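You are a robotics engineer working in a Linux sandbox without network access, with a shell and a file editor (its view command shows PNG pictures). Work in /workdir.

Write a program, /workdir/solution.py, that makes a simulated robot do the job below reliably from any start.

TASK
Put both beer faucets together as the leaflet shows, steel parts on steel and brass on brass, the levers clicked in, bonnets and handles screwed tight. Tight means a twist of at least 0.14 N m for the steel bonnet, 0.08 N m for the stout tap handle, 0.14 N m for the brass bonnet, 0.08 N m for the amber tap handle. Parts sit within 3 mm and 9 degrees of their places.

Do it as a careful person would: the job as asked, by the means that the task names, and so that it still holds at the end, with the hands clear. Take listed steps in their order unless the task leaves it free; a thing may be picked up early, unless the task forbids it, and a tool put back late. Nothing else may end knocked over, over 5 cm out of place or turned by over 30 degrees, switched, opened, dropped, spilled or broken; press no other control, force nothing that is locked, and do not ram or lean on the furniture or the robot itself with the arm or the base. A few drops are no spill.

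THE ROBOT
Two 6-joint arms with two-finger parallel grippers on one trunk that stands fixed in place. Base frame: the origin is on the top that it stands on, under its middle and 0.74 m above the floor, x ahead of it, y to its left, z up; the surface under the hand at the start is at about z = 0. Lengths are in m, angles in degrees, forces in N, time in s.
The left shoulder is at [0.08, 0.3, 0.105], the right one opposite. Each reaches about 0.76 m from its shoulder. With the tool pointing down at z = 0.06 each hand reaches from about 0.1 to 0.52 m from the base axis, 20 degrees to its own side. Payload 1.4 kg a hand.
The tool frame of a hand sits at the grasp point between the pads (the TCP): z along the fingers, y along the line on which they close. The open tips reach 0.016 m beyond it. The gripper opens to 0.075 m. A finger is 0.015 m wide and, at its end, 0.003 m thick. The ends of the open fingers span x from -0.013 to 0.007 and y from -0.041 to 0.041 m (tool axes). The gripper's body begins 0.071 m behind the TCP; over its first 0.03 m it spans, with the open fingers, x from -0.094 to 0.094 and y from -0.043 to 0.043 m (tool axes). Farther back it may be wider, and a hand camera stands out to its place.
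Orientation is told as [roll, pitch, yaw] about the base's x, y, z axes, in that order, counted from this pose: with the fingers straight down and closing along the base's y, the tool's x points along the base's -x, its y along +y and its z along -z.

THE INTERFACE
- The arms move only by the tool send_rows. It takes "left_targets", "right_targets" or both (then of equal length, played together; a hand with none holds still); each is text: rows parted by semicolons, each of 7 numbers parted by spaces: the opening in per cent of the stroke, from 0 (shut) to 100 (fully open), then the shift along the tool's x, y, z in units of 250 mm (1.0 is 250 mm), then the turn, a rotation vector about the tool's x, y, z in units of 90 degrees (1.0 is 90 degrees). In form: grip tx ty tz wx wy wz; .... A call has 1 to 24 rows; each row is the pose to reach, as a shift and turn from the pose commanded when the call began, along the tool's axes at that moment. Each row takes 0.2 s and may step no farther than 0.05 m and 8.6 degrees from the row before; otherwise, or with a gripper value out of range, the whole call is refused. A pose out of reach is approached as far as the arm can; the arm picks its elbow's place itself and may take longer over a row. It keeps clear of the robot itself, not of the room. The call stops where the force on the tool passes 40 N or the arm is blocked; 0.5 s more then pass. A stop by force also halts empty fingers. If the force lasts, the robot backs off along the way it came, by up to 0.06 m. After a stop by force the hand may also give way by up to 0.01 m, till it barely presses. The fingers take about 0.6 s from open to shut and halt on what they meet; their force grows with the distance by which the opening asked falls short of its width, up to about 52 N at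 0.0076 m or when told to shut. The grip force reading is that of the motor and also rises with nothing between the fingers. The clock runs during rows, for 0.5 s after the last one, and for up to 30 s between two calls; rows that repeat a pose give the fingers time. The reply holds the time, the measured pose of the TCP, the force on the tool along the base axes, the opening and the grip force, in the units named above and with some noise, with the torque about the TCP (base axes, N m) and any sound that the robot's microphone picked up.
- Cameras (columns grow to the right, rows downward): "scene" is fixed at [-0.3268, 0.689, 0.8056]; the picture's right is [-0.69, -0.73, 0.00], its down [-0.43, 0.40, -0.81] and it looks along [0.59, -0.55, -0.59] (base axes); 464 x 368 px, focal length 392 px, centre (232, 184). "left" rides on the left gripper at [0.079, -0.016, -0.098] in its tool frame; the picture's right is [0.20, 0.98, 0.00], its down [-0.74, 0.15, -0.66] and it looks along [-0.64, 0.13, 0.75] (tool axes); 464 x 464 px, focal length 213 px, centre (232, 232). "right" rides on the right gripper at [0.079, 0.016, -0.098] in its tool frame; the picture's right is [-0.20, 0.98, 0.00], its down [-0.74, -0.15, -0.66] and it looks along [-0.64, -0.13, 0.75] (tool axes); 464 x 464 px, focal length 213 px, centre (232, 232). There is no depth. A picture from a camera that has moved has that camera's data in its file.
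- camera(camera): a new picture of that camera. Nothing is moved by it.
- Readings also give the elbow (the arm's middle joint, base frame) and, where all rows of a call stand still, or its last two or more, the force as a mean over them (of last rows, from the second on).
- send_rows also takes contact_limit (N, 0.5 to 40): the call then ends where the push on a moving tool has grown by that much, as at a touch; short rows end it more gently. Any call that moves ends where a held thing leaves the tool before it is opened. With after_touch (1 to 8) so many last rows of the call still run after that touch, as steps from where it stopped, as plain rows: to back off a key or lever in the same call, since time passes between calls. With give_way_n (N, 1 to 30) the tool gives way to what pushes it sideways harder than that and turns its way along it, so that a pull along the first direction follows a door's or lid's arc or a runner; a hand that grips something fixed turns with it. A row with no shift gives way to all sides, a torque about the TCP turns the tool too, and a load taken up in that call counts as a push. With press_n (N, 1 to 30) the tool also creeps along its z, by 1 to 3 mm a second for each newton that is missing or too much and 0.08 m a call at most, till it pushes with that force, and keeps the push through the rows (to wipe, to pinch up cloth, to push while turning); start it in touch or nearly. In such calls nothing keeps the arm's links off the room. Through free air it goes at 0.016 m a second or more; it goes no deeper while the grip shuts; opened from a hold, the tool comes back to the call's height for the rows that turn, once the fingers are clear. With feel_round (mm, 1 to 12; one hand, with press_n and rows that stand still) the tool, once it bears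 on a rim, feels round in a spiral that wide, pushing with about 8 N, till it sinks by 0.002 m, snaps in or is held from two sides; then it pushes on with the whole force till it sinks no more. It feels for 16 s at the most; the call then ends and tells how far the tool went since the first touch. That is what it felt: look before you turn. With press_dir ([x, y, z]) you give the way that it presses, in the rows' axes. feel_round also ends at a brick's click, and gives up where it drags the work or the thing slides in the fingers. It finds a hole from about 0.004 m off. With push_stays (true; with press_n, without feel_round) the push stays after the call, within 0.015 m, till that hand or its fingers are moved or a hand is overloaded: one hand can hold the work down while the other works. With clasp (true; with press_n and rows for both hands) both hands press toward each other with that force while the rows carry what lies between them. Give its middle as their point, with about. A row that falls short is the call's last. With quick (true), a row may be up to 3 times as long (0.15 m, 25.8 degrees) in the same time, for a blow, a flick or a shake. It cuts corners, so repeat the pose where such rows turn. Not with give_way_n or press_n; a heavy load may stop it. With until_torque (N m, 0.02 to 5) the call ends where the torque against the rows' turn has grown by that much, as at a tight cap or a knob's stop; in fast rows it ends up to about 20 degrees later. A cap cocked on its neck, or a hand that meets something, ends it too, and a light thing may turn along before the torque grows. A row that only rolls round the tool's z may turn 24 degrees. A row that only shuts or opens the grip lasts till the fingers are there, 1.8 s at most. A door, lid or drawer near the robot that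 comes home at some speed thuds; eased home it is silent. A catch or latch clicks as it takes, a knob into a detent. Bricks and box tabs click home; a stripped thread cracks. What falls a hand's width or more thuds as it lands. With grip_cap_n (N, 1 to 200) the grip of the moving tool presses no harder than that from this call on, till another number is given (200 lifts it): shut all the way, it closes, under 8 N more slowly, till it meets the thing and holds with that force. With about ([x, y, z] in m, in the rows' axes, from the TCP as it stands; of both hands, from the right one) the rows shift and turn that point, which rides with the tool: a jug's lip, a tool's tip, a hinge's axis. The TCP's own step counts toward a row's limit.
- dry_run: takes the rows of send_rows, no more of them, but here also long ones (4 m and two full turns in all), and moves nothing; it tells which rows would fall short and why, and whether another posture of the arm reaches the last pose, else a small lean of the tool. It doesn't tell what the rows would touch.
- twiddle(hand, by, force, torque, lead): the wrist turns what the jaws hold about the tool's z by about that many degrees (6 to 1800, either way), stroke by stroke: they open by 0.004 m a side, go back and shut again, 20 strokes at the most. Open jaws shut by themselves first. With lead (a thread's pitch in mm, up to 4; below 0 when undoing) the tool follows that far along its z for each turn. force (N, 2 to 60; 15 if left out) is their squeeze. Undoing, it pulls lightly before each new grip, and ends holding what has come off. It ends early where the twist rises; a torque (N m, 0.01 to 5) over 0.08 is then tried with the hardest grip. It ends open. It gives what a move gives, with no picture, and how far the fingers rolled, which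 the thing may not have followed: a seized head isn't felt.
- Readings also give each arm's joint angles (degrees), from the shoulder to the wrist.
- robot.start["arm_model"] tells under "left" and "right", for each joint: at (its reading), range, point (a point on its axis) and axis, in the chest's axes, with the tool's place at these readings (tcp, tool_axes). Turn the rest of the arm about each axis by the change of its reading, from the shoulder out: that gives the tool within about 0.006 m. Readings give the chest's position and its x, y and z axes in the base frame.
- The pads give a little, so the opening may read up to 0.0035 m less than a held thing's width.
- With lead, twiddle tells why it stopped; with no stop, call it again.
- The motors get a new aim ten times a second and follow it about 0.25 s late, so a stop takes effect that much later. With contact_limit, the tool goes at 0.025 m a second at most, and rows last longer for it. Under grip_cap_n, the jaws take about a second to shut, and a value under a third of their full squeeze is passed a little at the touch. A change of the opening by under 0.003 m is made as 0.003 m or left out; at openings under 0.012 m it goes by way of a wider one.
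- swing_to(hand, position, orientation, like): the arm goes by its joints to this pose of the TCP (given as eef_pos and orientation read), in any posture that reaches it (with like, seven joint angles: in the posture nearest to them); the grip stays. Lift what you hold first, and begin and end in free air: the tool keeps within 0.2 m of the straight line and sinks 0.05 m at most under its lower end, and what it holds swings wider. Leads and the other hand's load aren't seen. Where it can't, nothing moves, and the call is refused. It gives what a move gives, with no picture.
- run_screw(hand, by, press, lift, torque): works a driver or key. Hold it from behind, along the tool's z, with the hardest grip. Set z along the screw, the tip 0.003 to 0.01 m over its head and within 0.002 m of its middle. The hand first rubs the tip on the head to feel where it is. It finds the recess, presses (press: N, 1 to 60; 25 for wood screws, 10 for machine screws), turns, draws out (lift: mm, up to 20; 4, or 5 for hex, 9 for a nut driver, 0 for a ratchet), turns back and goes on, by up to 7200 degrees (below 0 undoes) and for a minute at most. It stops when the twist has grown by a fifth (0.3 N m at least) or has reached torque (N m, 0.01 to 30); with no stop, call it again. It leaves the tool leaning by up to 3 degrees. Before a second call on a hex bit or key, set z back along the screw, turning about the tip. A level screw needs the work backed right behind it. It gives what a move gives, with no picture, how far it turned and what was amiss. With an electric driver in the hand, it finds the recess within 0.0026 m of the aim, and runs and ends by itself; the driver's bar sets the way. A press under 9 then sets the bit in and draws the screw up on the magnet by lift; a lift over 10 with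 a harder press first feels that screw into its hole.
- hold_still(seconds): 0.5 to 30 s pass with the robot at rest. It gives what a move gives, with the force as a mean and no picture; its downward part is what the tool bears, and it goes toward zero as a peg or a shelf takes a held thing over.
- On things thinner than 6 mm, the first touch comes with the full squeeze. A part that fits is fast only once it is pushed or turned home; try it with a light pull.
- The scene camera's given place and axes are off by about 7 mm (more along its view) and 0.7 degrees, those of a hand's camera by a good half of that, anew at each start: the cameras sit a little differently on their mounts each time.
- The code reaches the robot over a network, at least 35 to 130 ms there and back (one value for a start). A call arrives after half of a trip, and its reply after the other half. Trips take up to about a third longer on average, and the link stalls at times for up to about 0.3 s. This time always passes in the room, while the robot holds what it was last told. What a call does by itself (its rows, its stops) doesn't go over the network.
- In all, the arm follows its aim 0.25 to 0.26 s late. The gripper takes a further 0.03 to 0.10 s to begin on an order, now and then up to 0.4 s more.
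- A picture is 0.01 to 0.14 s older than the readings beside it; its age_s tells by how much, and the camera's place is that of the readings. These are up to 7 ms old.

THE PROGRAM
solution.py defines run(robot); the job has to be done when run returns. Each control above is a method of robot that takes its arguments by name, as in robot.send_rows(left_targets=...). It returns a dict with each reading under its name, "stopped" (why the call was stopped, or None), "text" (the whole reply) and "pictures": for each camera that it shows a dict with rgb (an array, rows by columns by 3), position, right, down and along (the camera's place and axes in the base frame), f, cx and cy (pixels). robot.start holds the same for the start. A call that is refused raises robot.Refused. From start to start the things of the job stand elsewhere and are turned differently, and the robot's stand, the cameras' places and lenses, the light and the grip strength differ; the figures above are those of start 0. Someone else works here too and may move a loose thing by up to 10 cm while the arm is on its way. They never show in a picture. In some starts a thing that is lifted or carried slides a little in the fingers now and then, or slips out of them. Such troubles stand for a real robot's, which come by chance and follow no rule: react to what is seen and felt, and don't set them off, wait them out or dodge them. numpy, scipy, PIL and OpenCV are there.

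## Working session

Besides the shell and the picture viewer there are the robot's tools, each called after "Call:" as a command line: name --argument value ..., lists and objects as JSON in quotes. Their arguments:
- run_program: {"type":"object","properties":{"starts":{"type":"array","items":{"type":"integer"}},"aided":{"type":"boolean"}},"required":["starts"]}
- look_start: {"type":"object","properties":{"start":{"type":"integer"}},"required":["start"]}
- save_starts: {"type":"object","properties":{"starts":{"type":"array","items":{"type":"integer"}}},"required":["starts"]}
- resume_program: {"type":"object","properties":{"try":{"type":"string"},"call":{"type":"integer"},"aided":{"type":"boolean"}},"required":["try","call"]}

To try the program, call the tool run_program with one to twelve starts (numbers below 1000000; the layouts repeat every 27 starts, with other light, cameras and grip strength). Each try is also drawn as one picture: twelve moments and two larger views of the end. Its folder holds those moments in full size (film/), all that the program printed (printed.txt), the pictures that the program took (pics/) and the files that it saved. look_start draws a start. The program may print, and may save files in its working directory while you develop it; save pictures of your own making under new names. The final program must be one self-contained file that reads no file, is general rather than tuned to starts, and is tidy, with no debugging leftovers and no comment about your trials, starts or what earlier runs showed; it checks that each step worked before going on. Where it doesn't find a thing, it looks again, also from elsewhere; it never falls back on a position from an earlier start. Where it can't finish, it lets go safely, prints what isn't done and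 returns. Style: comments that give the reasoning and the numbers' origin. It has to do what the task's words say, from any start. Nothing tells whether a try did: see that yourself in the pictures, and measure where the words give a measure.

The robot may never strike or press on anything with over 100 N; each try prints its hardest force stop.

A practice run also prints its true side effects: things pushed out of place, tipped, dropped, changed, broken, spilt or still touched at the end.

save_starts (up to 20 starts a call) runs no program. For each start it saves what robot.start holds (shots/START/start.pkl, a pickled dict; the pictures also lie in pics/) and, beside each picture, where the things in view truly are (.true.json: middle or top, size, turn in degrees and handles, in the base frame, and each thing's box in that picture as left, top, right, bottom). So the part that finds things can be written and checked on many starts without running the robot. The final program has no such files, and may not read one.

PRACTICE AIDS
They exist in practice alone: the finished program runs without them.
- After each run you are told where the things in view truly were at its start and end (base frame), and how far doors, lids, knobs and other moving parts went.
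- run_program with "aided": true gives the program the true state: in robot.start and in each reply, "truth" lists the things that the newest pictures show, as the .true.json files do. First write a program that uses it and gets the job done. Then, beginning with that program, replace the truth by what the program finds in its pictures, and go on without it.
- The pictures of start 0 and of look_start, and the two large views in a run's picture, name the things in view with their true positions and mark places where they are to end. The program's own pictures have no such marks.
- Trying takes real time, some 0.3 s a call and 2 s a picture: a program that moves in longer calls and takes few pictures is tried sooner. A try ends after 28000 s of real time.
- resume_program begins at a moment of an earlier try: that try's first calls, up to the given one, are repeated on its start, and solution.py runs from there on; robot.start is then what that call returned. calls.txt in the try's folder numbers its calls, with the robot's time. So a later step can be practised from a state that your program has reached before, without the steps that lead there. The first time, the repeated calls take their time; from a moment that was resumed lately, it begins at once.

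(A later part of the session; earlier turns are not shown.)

```bash
cd /workdir; free -m; ls -d runs/072*; for d in runs/072*; do echo $d $(ls $d | wc -l) $(tail -1 $d/log.txt | cut -c1-100); done; dmesg 2>/dev/null | tail -5; ps aux --sort=-rss | head -5 | cut -c1-200
```

```text
               total        used        free      shared  buff/cache   available
Mem:            3984         367        3567          13         285        3617
Swap:              0           0           0
runs/072_start27
runs/072_start28
runs/072_start32
runs/072_start35
runs/072_start37
runs/072_start39
runs/072_start56
runs/072_start57
runs/072_start27 4 find stout handle 0.48 [142.65 157.32 11.19] [0.56 0.83 0.02]
runs/072_start28 4 find brass bonnet 0.65 [275.82 136.68 1.13] [-0. 0. 1.]
runs/072_start32 68 MISHAP 960 the brass bonnet sticks on the lever | lower < place < fit < insist
runs/072_start35 4 find stout handle 0.54 [458.25 86.06 9.99] [-0.98 0.17 0.04]
runs/072_start37 4 find stout handle 0.53 [267.09 276.43 19.24] [-1. 0.05 0.03]
runs/072_start39 4 find brass collar 0.65 [130.03 -64.48 0.89] [-0. 0. 1.]
runs/072_start56 4 find brass bonnet 0.58 [293.72 401.58 0.51] [-0. -0. 1.]
runs/072_start57 4 find brass bonnet 0.69 [241.12 305.71 0.08] [-0. 0. 1.]
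USER       PID %CPU %MEM    VSZ   RSS TTY      STAT START   TIME COMMAND
root         1  0.4  0.3  66924 14864 ?        S<Ll Dec26   3:02 /process_api --firecracker-init --addr 0.0.0.0:2024 --max-ws-buffer-size 32768 --block-local-connections --log-vsock-port 5002 --contro
agent    27774  0.0  0.1   7112  4228 ?        R    12:12   0:00 ps aux --sort=-rss
agent    27776  0.0  0.0   7696  3416 ?        S    12:12   0:00 cut -c1-200
```

```bash
cd /workdir; cut -c1-175 runs/072_start32/log.txt | sed -n '/===== 3/,/===== 4/p;/===== 7/,$p'
```

```text
===== 3 lever brass call 365 t 650.3
brass lever left lean 81 merit 0.90 
refit brass lever [-1.16 -1.27  0.96] [0.63 0.84]
refit brass lever [-0.07  0.1  -0.04] [0.63 0.84 0.81]
felt 0.2 seen 1.4
refit brass lever [0.26 0.13 0.22] [0.63 0.84 0.8 ]
reached [0.12 0.14 0.13] False False
MISHAP 387 the left hand was stopped: stopped in row 1 (left hand): the held thing left the tool; the commanded pose is now the measured one | trace < glide < shift < take 
MISHAP 387 the brass lever slipped out | check_grip < get_free < recover 
refit brass bonnet [1.03 0.46 1.72] [0.78 0.65 0.7  0.32]
find brass lever 0.64 [195.   366.43  10.18] [ 0.96 -0.25 -0.07]
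brass lever left lean 81 merit 0.90 
refit brass lever [ 0.81  0.27 -1.9 ] [0.78 0.74]
refit brass lever [-0.67 -1.29  0.29] [0.78 0.74 0.87]
felt -0.0 seen -0.1
refit brass lever [-0.02  0.07  0.03] [0.78 0.74 0.87]
reached [-0.34 -0.15 -0.05] False False
hold [ 0.45 -0.    0.15] [0.68]
  true hold [ 6.2  -1.94 -0.32] tilt 94/94
  true over [ 1.06 -1.85 -0.39] tilt 1/0
sink [0. 0.] [ -1.11   0.34 -11.27]
lodge 4 [ -0.57   1.47 -16.31]
lodge 6 [ -0.66   1.78 -17.03]
push 8 [  1.34   0.92 -17.73] 
push 12 [  1.34   1.15 -19.07] 
push 15 [  1.77   1.36 -25.06] 
push 18 [  1.46   3.25 -27.76] snap
  done [0.185, -0.06, 0.136] 1 [ 2.32 -1.29 -0.1 ]
CK 4 471
===== 4 cup steel call 471 t 840.4
===== 7 bonnet brass call 788 t 1478.3
brass bonnet left lean -12 merit 0.33 aside
refit brass bonnet [-1.52  0.11 -1.72] [0.72 0.27]
refit brass bonnet [ 0.81 -0.14  1.01] [0.72 0.27 0.49]
felt 0.2 seen 1.5
refit brass bonnet [-0.13  0.17  0.01] [0.72 0.26 0.49]
reached [-0.25  0.11 -0.05] False False
hold [-0.75  0.    0.04] [0.5]
  true hold [ 5.07 -2.14  0.57] tilt 1/1
brass bonnet left lean 22 merit 0.95 
refit brass bonnet [-0.91 -0.84  0.95] [0.72 0.68]
refit brass bonnet [-0.29 -0.22  0.08] [0.72 0.69 0.73]
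felt 0.6 seen 1.0
refit brass bonnet [0.26 0.07 0.01] [0.72 0.68 0.73]
reached [-0.33 -0.05 -0.07] False False
MISHAP 837 the left hand was stopped: stopped in row 6 (left hand): the held thing left the tool; the commanded pose is now the measured one | trace < glide < shift < take 
MISHAP 837 the brass bonnet slipped out | check_grip < get_free < recover 
find brass bonnet 0.55 [308.5  420.86  -0.12] [0. 0. 1.]
brass bonnet left lean 22 merit 0.95 
refit brass bonnet [-0.86 -1.64  0.72] [0.71 0.68]
refit brass bonnet [ 0.21 -0.86  1.05] [0.71 0.67 0.72]
felt 0.7 seen 1.7
refit brass bonnet [0.17 0.24 0.04] [0.72 0.68 0.72]
reached [-0.54  0.23 -0.33] False False
hold [-0.89  0.    0.15] [0.68]
  true hold [ 7.09 -3.17  0.26] tilt 1/179
  true over [ 3.27 -2.16  0.1 ] tilt 0/180
sink [0. 0.] [-0.31  0.08 12.49]
sink [0. 0.] [-0.27 -0.1   2.85]
shake [-0.72  0.89  2.72]
sink [1.8 0. ] [-0.12  0.22  2.28]
shake [-0.32  0.64  2.64]
sink [-1.8  0. ] [-0.27  0.07  2.87]
shake [-0.77  0.37  2.55]
sink [0.  1.8] [-0.14  1.15  2.39]
shake [-0.55  1.57  2.61]
sink [ 0.  -1.8] [-0.18 -0.68  2.46]
shake [-0.54 -0.39  2.56]
MISHAP 903 the brass bonnet sticks on the lever | lower < place < fit < insist 
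brass bonnet left lean 22 merit 0.95 
refit brass bonnet [-0.86 -0.76  1.07] [0.72 0.72]
refit brass bonnet [-0.31  0.37  0.39] [0.72 0.72 0.73]
felt 0.2 seen 1.5
refit brass bonnet [0.74 0.39 0.03] [0.72 0.72 0.72]
reached [-0.15  0.17  0.43] False False
hold [-0.59  0.   -0.07] [0.71]
  true hold [ 6.66 -2.11  0.6 ] tilt 1/180
  true over [ 3.93 -2.21  0.23] tilt 0/179
sink [0. 0.] [-0.06  0.11 10.08]
sink [0. 0.] [0.26 0.23 2.96]
shake [-0.17  0.47  2.87]
sink [1.8 0. ] [0.38 0.27 2.39]
shake [-0.01  0.54  2.6 ]
sink [-1.8  0. ] [0.2  0.39 2.88]
shake [-0.29  0.51  2.72]
sink [0.  1.8] [0.33 1.09 2.62]
shake [-0.06  1.25  2.79]
sink [ 0.  -1.8] [ 0.38 -0.94  2.69]
shake [-0.42 -0.04  2.78]
MISHAP 960 the brass bonnet sticks on the lever | lower < place < fit < insist 
```

```bash
cd /workdir && ls && wc -l src/*.py && ls runs | tail -20 && ls runs/072_start32 | head -80
```

```text
__pycache__
ck
dev
pics
runs
shots
solution.py
src
start0
tmp
   157 src/a_kin.py
   192 src/b_edges.py
   238 src/c_models.py
    97 src/c_shapes.py
   423 src/d_arm.py
   174 src/e_calib.py
   403 src/f_find.py
   254 src/g_scene.py
   256 src/h_plan.py
   256 src/i_hands.py
   460 src/j_job.py
    21 src/k_run.py
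  2931 total
067_start3
068_start3
069_start29
069_start30
069_start31
069_start38
070_start31
070_start33
070_start36
070_start58
071_start31
071_start33
072_start27
072_start28
072_start32
072_start35
072_start37
072_start39
072_start56
072_start57
0225_hold.pkl
0225_hold.png
0230_over.pkl
0230_over.png
0253_done.png
0280_hold.pkl
0280_hold.png
0285_over.pkl
0285_over.png
0302_done.png
0323_hold.pkl
0323_hold.png
0329_over.pkl
0329_over.png
0365_done.png
0432_hold.pkl
0432_hold.png
0438_over.pkl
0438_over.png
0471_done.png
0492_hold.pkl
0492_hold.png
0497_over.pkl
0497_over.png
0508_done.png
0536_hold.pkl
0536_hold.png
0574_hold.pkl
0574_hold.png
0579_over.pkl
0579_over.png
0595_done.png
0621_hold.pkl
0621_hold.png
0657_hold.pkl
0657_hold.png
0662_over.pkl
0662_over.png
0788_done.png
0810_hold.pkl
0810_hold.png
0880_hold.pkl
0880_hold.png
0885_over.pkl
0885_over.png
0937_hold.pkl
0937_hold.png
0942_over.pkl
0942_over.png
calls.txt
ck0.pkl
ck1.pkl
ck2.pkl
ck3.pkl
ck4.pkl
ck5.pkl
ck6.pkl
ck7.pkl
film
film.png
log.txt
mis387.pkl
mis837.pkl
mis903.pkl
mis960.pkl
pics
printed.txt
solution.py
```

```bash
cd /workdir && cat src/c_models.py src/c_shapes.py
```

```text
def corners(low, high):
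    return np.array([[x, y, z] for x in (low[0], high[0]) for y in (low[1], high[1])
                     for z in (low[2], high[2])])


def ray_hits_box(eye, points, low, high):
    """Whether the box lies between the eye and each point."""
    way = points - eye
    way = np.where(abs(way) < 1e-9, 1e-9, way)
    a, b = (np.asarray(low) - eye) / way, (np.asarray(high) - eye) / way
    enter, leave = np.minimum(a, b).max(-1), np.maximum(a, b).min(-1)
    return (enter < leave) & (enter < 1) & (leave > 0)


# ======================================================================================
# The gripper as its own camera sees it. Finger points are (x, distance out from the pad,
# z) in the tool frame, triangulated from pictures at several openings.
# ======================================================================================

FINGER_BACK = [((5.67, 3.25, 12.08), (5.64, 6.89, -8.13), (0, 1, 0), 8),
               ((5.82, 8.43, -14.56), (5.91, 22.1, -47.37), (0, 1, 0), 14),
               ((5.57, 0.6, 14.7), (5.57, 1.8, 14.7), (0, 0, 1), 1)]
FINGER_PAD = [((-9.0, -0.2, 10.57), (-34.54, 1.15, -17.33), (-1, -1, 0), 12),
              ((3.5, 0.15, 15.05), (-6.5, 0.06, 14.44), (0, -1, 1), 3)]
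FINGER_PIECES = [
    np.array([(x, y, z) for x, z, thick in [(6, 15, 3), (-7, 15, 3), (6, -11, 7.5), (-29, -11, 7.5)]
              for y in (-0.3, thick)]) * MM,
    np.array([(x, y, z) for x, z, thick in [(6, -11, 7.5), (-29, -11, 7.5), (7, -54, 26),
                                            (8, -70, 26), (-60, -33, 10), (-94, -50, 14),
                                            (-94, -70, 26)] for y in (0.5, thick)]) * MM]
GRIPPER_BODY = corners((-0.094, -0.052, -0.16), (0.004, 0.052, -0.066))


def on_finger(points, finger, opening):
    return np.asarray(points) * [1, finger, 1] + [0, finger * opening / 2, 0]


def finger_edges(opening):
    """The outlines of open fingers, dark against whatever lies behind them."""
    parts = []
    for finger in (-1, 1):
        for a, b, outward, count in FINGER_BACK + FINGER_PAD:
            a, b = on_finger(np.array([a, b]) * MM, finger, opening)
            parts.append(Edges.line(a, b, np.array(outward) * [1, finger, 1], 1,
                                    np.linalg.norm(b - a) / count))
    return Edges.join(parts)


def gripper_mask(view, mount, opening, margin=3):
    mask = np.zeros(view.rgb.shape[:2], np.uint8)
    pieces = [on_finger(piece, finger, opening) for piece in FINGER_PIECES for finger in (-1, 1)]
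    for piece in pieces + [GRIPPER_BODY]:
        outline = cv2.convexHull((16 * view.pixels(piece, mount)).astype(np.int32))
        cv2.fillConvexPoly(mask, outline, 1, shift=4)
    return cv2.dilate(mask, disc(margin))


# ======================================================================================
# The faucet stand, in its own frame: origin under the middle of its plate, x from the
# spouts to the back, y toward the steel faucet. Measured from calibrated pictures.
# ======================================================================================

PLATE = np.array([(-97.2, -134.5, 0.0), (97.2, 134.5, 4.0)]) * MM
PLATE_NEAR_EDGE = 3.2 * MM  # its sides mirror the mat, so a near edge shows at this height
TRAY, TRAY_ROUND = np.array([(-87.8, -105.1, 4.2), (8.3, 105.1, 14.5)]) * MM, 2.3 * MM
TOWER, TOWER_ROUND = np.array([(12.9, -109.5, 4.2), (81.7, 109.5, 122.1)]) * MM, 4.9 * MM
BOLT = np.array([85.0, 122.0, 7.0]) * MM  # the top of one of the four in the plate's corners
LABEL_MIDDLE, LABEL_HALF = np.array([47.3, 60.0, 122.8]) * MM, np.array([10.0, 32.0]) * MM
NECK_RIM = np.array([-42.5, 60.0, 130.9]) * MM
FAUCET_BOXES = np.array([[(-84, -14, 78), (15, 14, 110)], [(-88, -9, 45), (-68, 9, 90)],
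                         [(-4, -19, 74), (15, 19, 114)]]) * MM


def box_outline(eye, box, rounding, skip):
    """The outline of a dark box with rounded edges. `skip` names edges by their way out."""
    low, high = box[0] + rounding, box[1] - rounding
    parts = []
    for along in np.eye(3)[high - low > 0.03]:
        for signs in ((-1, -1), (-1, 1), (1, -1), (1, 1)):
            out = np.insert(signs, along.argmax(), 0)
            corner = np.where(out > 0, high, low)
            to_eye = (eye - corner) * (1 - along)
            across = unit(np.cross(along, to_eye))
            normal = np.sign(across @ out) * across + rounding * to_eye / (to_eye @ to_eye)
            if (normal * out + along).min() > 0.05 and not skip(out):
                start = corner + rounding * normal
                parts.append(Edges.line(start + 6 * MM * along,
                                        start + (high - low - 6 * MM) * along, normal, 1, 7 * MM))
    return parts


def stand_edges(eye):
    """The edges of the stand that show clearly from a point in its frame."""
    # Where tray and tower meet, dark lies on dark and the edge is unsure.
    parts = box_outline(eye, TRAY, TRAY_ROUND, lambda out: out[0] > 0)
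    parts += box_outline(eye, TOWER, TOWER_ROUND, lambda out: out[2] < 0)
    for across, along in (np.eye(3)[:2], np.eye(3)[1::-1]):
        for out in (-across, across):
            middle = out * PLATE[1]
            middle[2] = PLATE_NEAR_EDGE if (eye - middle) @ out > 0 else PLATE[1, 2]
            reach = along * (PLATE[1] - 8 * MM)
            parts.append(Edges.line(middle - reach, middle + reach, out, 0, 7 * MM))
            for side in (-1, 1) if eye[2] > 0.15 else ():
                middle = LABEL_MIDDLE * [1, side, 1] + out * (LABEL_HALF @ across[:2])
                reach = along * (LABEL_HALF @ along[:2] - 2 * MM)
                parts.append(Edges.line(middle - reach, middle + reach, out, -1))
    edges = Edges.join(parts)
    hidden = ray_hits_box(eye, edges.points, TOWER[0] + 4 * MM, TOWER[1] - 4 * MM)
    neck = np.array([(-57, -15, 100), (-27, 15, 133)]) * MM
    for side in (-1, 1):
        for low, high in [*FAUCET_BOXES, neck] + np.array([0, side * NECK_RIM[1], 0]):
            hidden |= ray_hits_box(eye, edges.points, low, high)
    return edges[~hidden]


# ======================================================================================
# Obstacles
# ======================================================================================

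class Solid:
    """A box (3 half sizes) or a cylinder about its z (radius, half length), maybe padded."""

    def __init__(self, middle, half, axes=np.eye(3), pad=0.0):
        self.middle, self.half = np.asarray(middle, float), np.asarray(half, float)
        self.axes, self.pad = axes, pad

    @staticmethod
    def box(low, high):
        return Solid((np.asarray(low) + high) / 2, (np.asarray(high) - low) / 2)

    @staticmethod
    def rod(a, b, radius):
        a, b = np.asarray(a, float), np.asarray(b, float)
        return Solid((a + b) / 2, (radius, np.linalg.norm(b - a) / 2), axes_about(b - a))

    def moved(self, place, axes):
        return Solid(axes @ self.middle + place, self.half, axes @ self.axes, self.pad)

    def hull(self, margin=0.0):
        half = self.half + self.pad + margin
        if len(half) == 3:
            return corners(-half, half) @ self.axes.T + self.middle
        rim = half[0] * heading(np.arange(0, 360, 30) * DEG)
        return np.r_[rim - half[1] * UP, rim + half[1] * UP] @ self.axes.T + self.middle

    def distance(self, points):
        local = abs((points - self.middle) @ self.axes)
        if len(self.half) == 2:
            local = np.stack([np.hypot(local[..., 0], local[..., 1]), local[..., 2]], -1)
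        beyond = local - self.half
        return (np.sqrt((np.maximum(beyond, 0)**2).sum(-1)) + np.minimum(beyond.max(-1), 0)
                - self.pad)


def axes_about(direction):
    """Some right-handed axes whose z is the given direction."""
    z = unit(np.asarray(direction, float))
    x = unit(np.cross(UP if abs(z[2]) < 0.9 else [0.0, 1.0, 0.0], z))
    return np.stack([x, np.cross(z, x), z], 1)


def stand_solids():
    """The plate and the tray first, then all that stands on them."""
    solids = [Solid.box(*PLATE), Solid.box(*TRAY), Solid.box(*TOWER)]
    for side in (-1, 1):
        solids += [Solid.box(*box) for box in FAUCET_BOXES + [0, side * NECK_RIM[1], 0]]
        rim = NECK_RIM * [1, side, 1]
        solids.append(Solid.rod(rim - 0.03 * UP, rim, 12 * MM))
        solids += [Solid.rod(top * [1, 1, 0], top, 6 * MM) for top in BOLT * [[1, side, 1], [-1, side, 1]]]
    return solids


ARM_PLATE, ARM_PLATE_HALF = arm_foot(1) * [1, 1, 0], np.array([34.5, 99, 3]) * MM


def robot_solids():
    """What doesn't move of the robot."""
    # The mast between the arms: its foot, its leaning pole and the room under its head.
    solids = [Solid.rod((0, 0, 0), (0, 0, 0.05), 0.051), Solid.rod((0, 0, 0), (0, 0, 0.09), 0.043),
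              Solid.rod((0, 0, 0.07), (-0.2, 0, 0.55), 0.033),
              Solid.rod((0, 0, 0.07), (-0.1, 0, 0.65), 0.033)]
    for side in (-1, 1):
        # An arm's plate, its base motor and the room that its shoulder sweeps.
        foot = ARM_PLATE * [1, side, 1]
        solids += [Solid(foot, ARM_PLATE_HALF), Solid.rod(foot, foot + 0.07 * UP, 0.039),
                   Solid.rod(foot + 0.06 * UP, foot + 0.14 * UP, 0.06)]
    return solids


def hand_balls(side, opening):
    """Balls (x, y, z, radius in the tool frame) that cover the gripper and its camera."""
    finger = [(x, 1.5, 13.3, 1.7) for x in (4.3, 0.8, -2.7, -6)]
    finger += [(x, 2, 8, 2.2) for x in (3.8, -4, -10.5)] + [(x, 2.5, 1, 3) for x in (3, -6, -16)]
    finger += [(x, 3.5, -9, 4) for x in (2, -11, -24)] + [(x, 6, -22, 6.5) for x in (0, -18, -38)]
    finger += [(x, 9, -37, 10) for x in (-3, -28, -55)]
    finger += [(x, 13, -57, 14) for x in (-6, -32, -58, -82)]
    finger = np.array(finger) * MM
    balls = [np.c_[on_finger(finger[:, :3], sign, opening), finger[:, 3]] for sign in (-1, 1)]
    body = [(x, y, -84, 20) for x in (-10, -44, -78) for y in (-34, 0, 34)]
    body += [(-44, 0, z, 36) for z in (-115, -145)]
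    body += [(87, -18 * side, -107, 24), (55, -12 * side, -128, 15), (20, -6 * side, -146, 15)]
    return np.concatenate(balls + [np.array(body) * MM])


def from_guard(points):
    """The way to each point from the level bar that the robot guards over the nearer arm's plate."""
    middle = (ARM_PLATE + [0.002, 0, 0.038]) * np.where(points[..., 1:2] > 0, 1, [1, -1, 1])
    return points - np.clip(points, middle - [0, 0.071, 0], middle + [0, 0.071, 0])


def guard_gap(side, q, opening):
    """How far a hand is from the guard that the robot keeps round the nearer arm's foot.

    The guard is far coarser than the parts; this is a fit to dry_run's refusals, good to 5 mm.
    """
    tcp, axes = forward(side, q)
    finger = np.array([(2, 19, -50), (-2, -3, 9)]) * MM
    balls = np.r_[np.array([(93, -20 * side, -111), (-53, 0, -68)]) * MM,
                  on_finger(finger, -1, opening), on_finger(finger, 1, opening)]
    at = tcp[..., None, :] + balls @ axes.swapaxes(-1, -2)
    bar = np.linalg.norm(from_guard(at), axis=-1)
    at[..., 1] = abs(at[..., 1])
    post = np.linalg.norm(at - np.clip(at, ARM_PLATE, ARM_PLATE + 0.135 * UP), axis=-1) - 0.019
    return (np.minimum(bar, post) - np.array([55, 109, 52, 53, 52, 53]) * MM).min(-1)


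def link_balls(side, q):
    """Places and radii of balls that cover the upper arm, the forearm and the wrist."""
    (shoulder, elbow, pitch, wrist), _, _ = chain(side, q)
    yaw = turn(2, -side * q[..., 0])
    forearm = (yaw @ turn(1, q[..., 1] + q[..., 2]))[..., 2]
    motor_side = -(yaw @ turn(1, q[..., 1] + q[..., 2] + q[..., 3]))[..., 0]
    places = [shoulder + share * (elbow - shoulder) for share in (0.3, 0.5, 0.7, 1.0)]
    places += [pitch - back * forearm for back in (0.21, 0.15, 0.1, 0.05, 0.0)]
    places += [wrist, wrist + 0.057 * motor_side]
    return np.stack(places, -2), np.array([45, 45, 45, 60, 58, 42, 42, 42, 48, 50, 43]) * MM


# ======================================================================================
# The parts are all turned on a lathe. A shape is its profile: (height, radius) corners in
# mm from the end that goes down, measured from close pictures.
# ======================================================================================

class Shape:
    def __init__(self, profile, creases=()):
        self.profile = np.array(profile, float) * MM
        self.creases = np.array(creases, float).reshape(-1, 2) * MM  # circles on the top face
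        self.length, self.radius = self.profile.max(0)

    def radius_at(self, height):
        return np.interp(height, *self.profile.T)

    def covers(self, points, margin=0.0):
        """Whether points in the shape's frame lie inside it."""
        return ((np.hypot(points[..., 0], points[..., 1]) < self.radius_at(points[..., 2]) + margin)
                & (points[..., 2] > -margin) & (points[..., 2] < self.length + margin))

    def edges(self, eye, spacing):
        """The outline, and the creases in view, seen from a point in the shape's frame."""
        off_axis, toward = np.hypot(eye[0], eye[1]) + 1e-9, azimuth(eye)
        heights, radii = self.profile.T
        slopes = np.diff(radii) / np.diff(heights)
        # Each band between two corners faces the eye within this angle to either side.
        facing = np.arccos(np.clip((radii[1:] + slopes * (eye[2] - heights[1:])) / off_axis, -1, 1))
        facing = np.r_[np.pi * (eye[2] < 0), facing, np.pi * (eye[2] > self.length)]
        parts = []

        def arc(height, radius, low, high):
            count = round((high - low) * radius / spacing)
            angles = low + (high - low) * (np.arange(count) + 0.5) / max(count, 1)
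            out = heading(toward + np.r_[angles, -angles])
            parts.append(Edges(radius * out + height * UP, np.cross(UP, out), out))

        for k, (height, radius) in enumerate(self.profile):
            if k in (0, len(slopes)) or slopes[k] < slopes[k - 1]:
                arc(height, radius, *sorted(facing[k:k + 2]))
            if k < len(slopes) and 0 < facing[k + 1] < np.pi:
                for out in heading(toward + np.array([-1, 1]) * facing[k + 1]):
                    a, b = radii[k:k + 2, None] * out + heights[k:k + 2, None] * UP
                    if np.linalg.norm(b - a) > spacing / 2:
                        parts.append(Edges.line(a, b, out, 0, spacing))
        edges = Edges.join(parts)
        # Where the profile narrows again, the part hides some of its own outline.
        way = unit(eye - edges.points)[:, None] * np.arange(2, 30, 2)[:, None] * MM
        parts = [edges[~self.covers(edges.points[:, None] + way, -0.2 * MM).any(1)]]
        for height, radius in self.creases if eye[2] > self.length else ():
            arc(height, radius, 0, np.pi)
        return Edges.join(parts)

    def horizon(self, eye, up, spacing):
        """The outline that a mirroring part shows: its lower sides only mirror the mat."""
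        if up[2] > 0.9:
            out = heading(np.linspace(0, 2 * np.pi, round(2 * np.pi * self.radius / spacing))[1:])
            return Edges((self.radius - 0.4 * MM) * out + (self.length - 0.4 * MM) * UP,
                         np.cross(UP, out), out)
        heights = np.linspace(0, self.length, round(self.length / spacing) + 2)
        radii = self.radius_at(heights)
        around = heading(azimuth(up) + np.linspace(-np.pi, np.pi, 49))
        points = radii[:, None, None] * around + heights[:, None, None] * UP
        normals = unit(around - np.gradient(radii, heights)[:, None, None] * UP)
        to_eye = unit(eye - points)
        facing = (normals * to_eye).sum(-1)
        rise = 2 * facing * (normals @ up) - to_eye @ up  # of the mirrored ray
        rows, columns = np.nonzero((rise[:, 1:] * rise[:, :-1] < 0) & (facing[:, 1:] > 0.15))
        share = rise[rows, columns] / (rise[rows, columns] - rise[rows, columns + 1])
        step = points[rows, columns + 1] - points[rows, columns]
        meridian = np.cross(normals[rows, columns], unit(step))
        parts = [Edges(points[rows, columns] + share[:, None] * step, meridian,
                       unit(step) * np.sign(rise[rows, columns])[:, None])]
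        for end, out in ((0, -UP), (-1, UP)):
            lit = (rise[end] > 0.3) & (facing[end] > 0.15) & (np.arange(49) % 3 == 0)
            parts.append(Edges(points[end, lit], np.cross(UP, around[lit]), out))
        return Edges.join(parts)


def ring(height, radius, chamfer, creases):
    return Shape([(0, radius - chamfer), (chamfer, radius), (height - chamfer, radius),
                  (height, radius - chamfer)], creases)


def ball(middle, radius, first, last):
    return [(middle - radius * np.cos(angle), radius * np.sin(angle))
            for angle in np.linspace(first, last, 8) * DEG]


SEAT = ring(9.0, 8.3, 0.8, [(7.3, 4.4)])
CUP = ring(11.0, 8.3, 0.8, [(9.5, 5.1)])
COLLAR = ring(14.0, 8.5, 0.8, [(13.0, 5.1)])
BONNET = ring(17.0, 15.5, 1.2, [(17.0, 5.8)])
LEVER = Shape([(0, 2.85), (6.8, 3.4), *ball(13.8, 7.75, 38, 132), (20.1, 4.6), (47.5, 4.6),
               (48, 4.35), (60.2, 4.35), (60.8, 3.7)])
HANDLE = Shape([(0, 7.8), (15, 7.8), (15.5, 8.75), (55, 11.65), (75, 13.05), (88, 13.85),
                (94, 13.95), (98, 12.9), (101.5, 10.3), (104, 5.5)])
```

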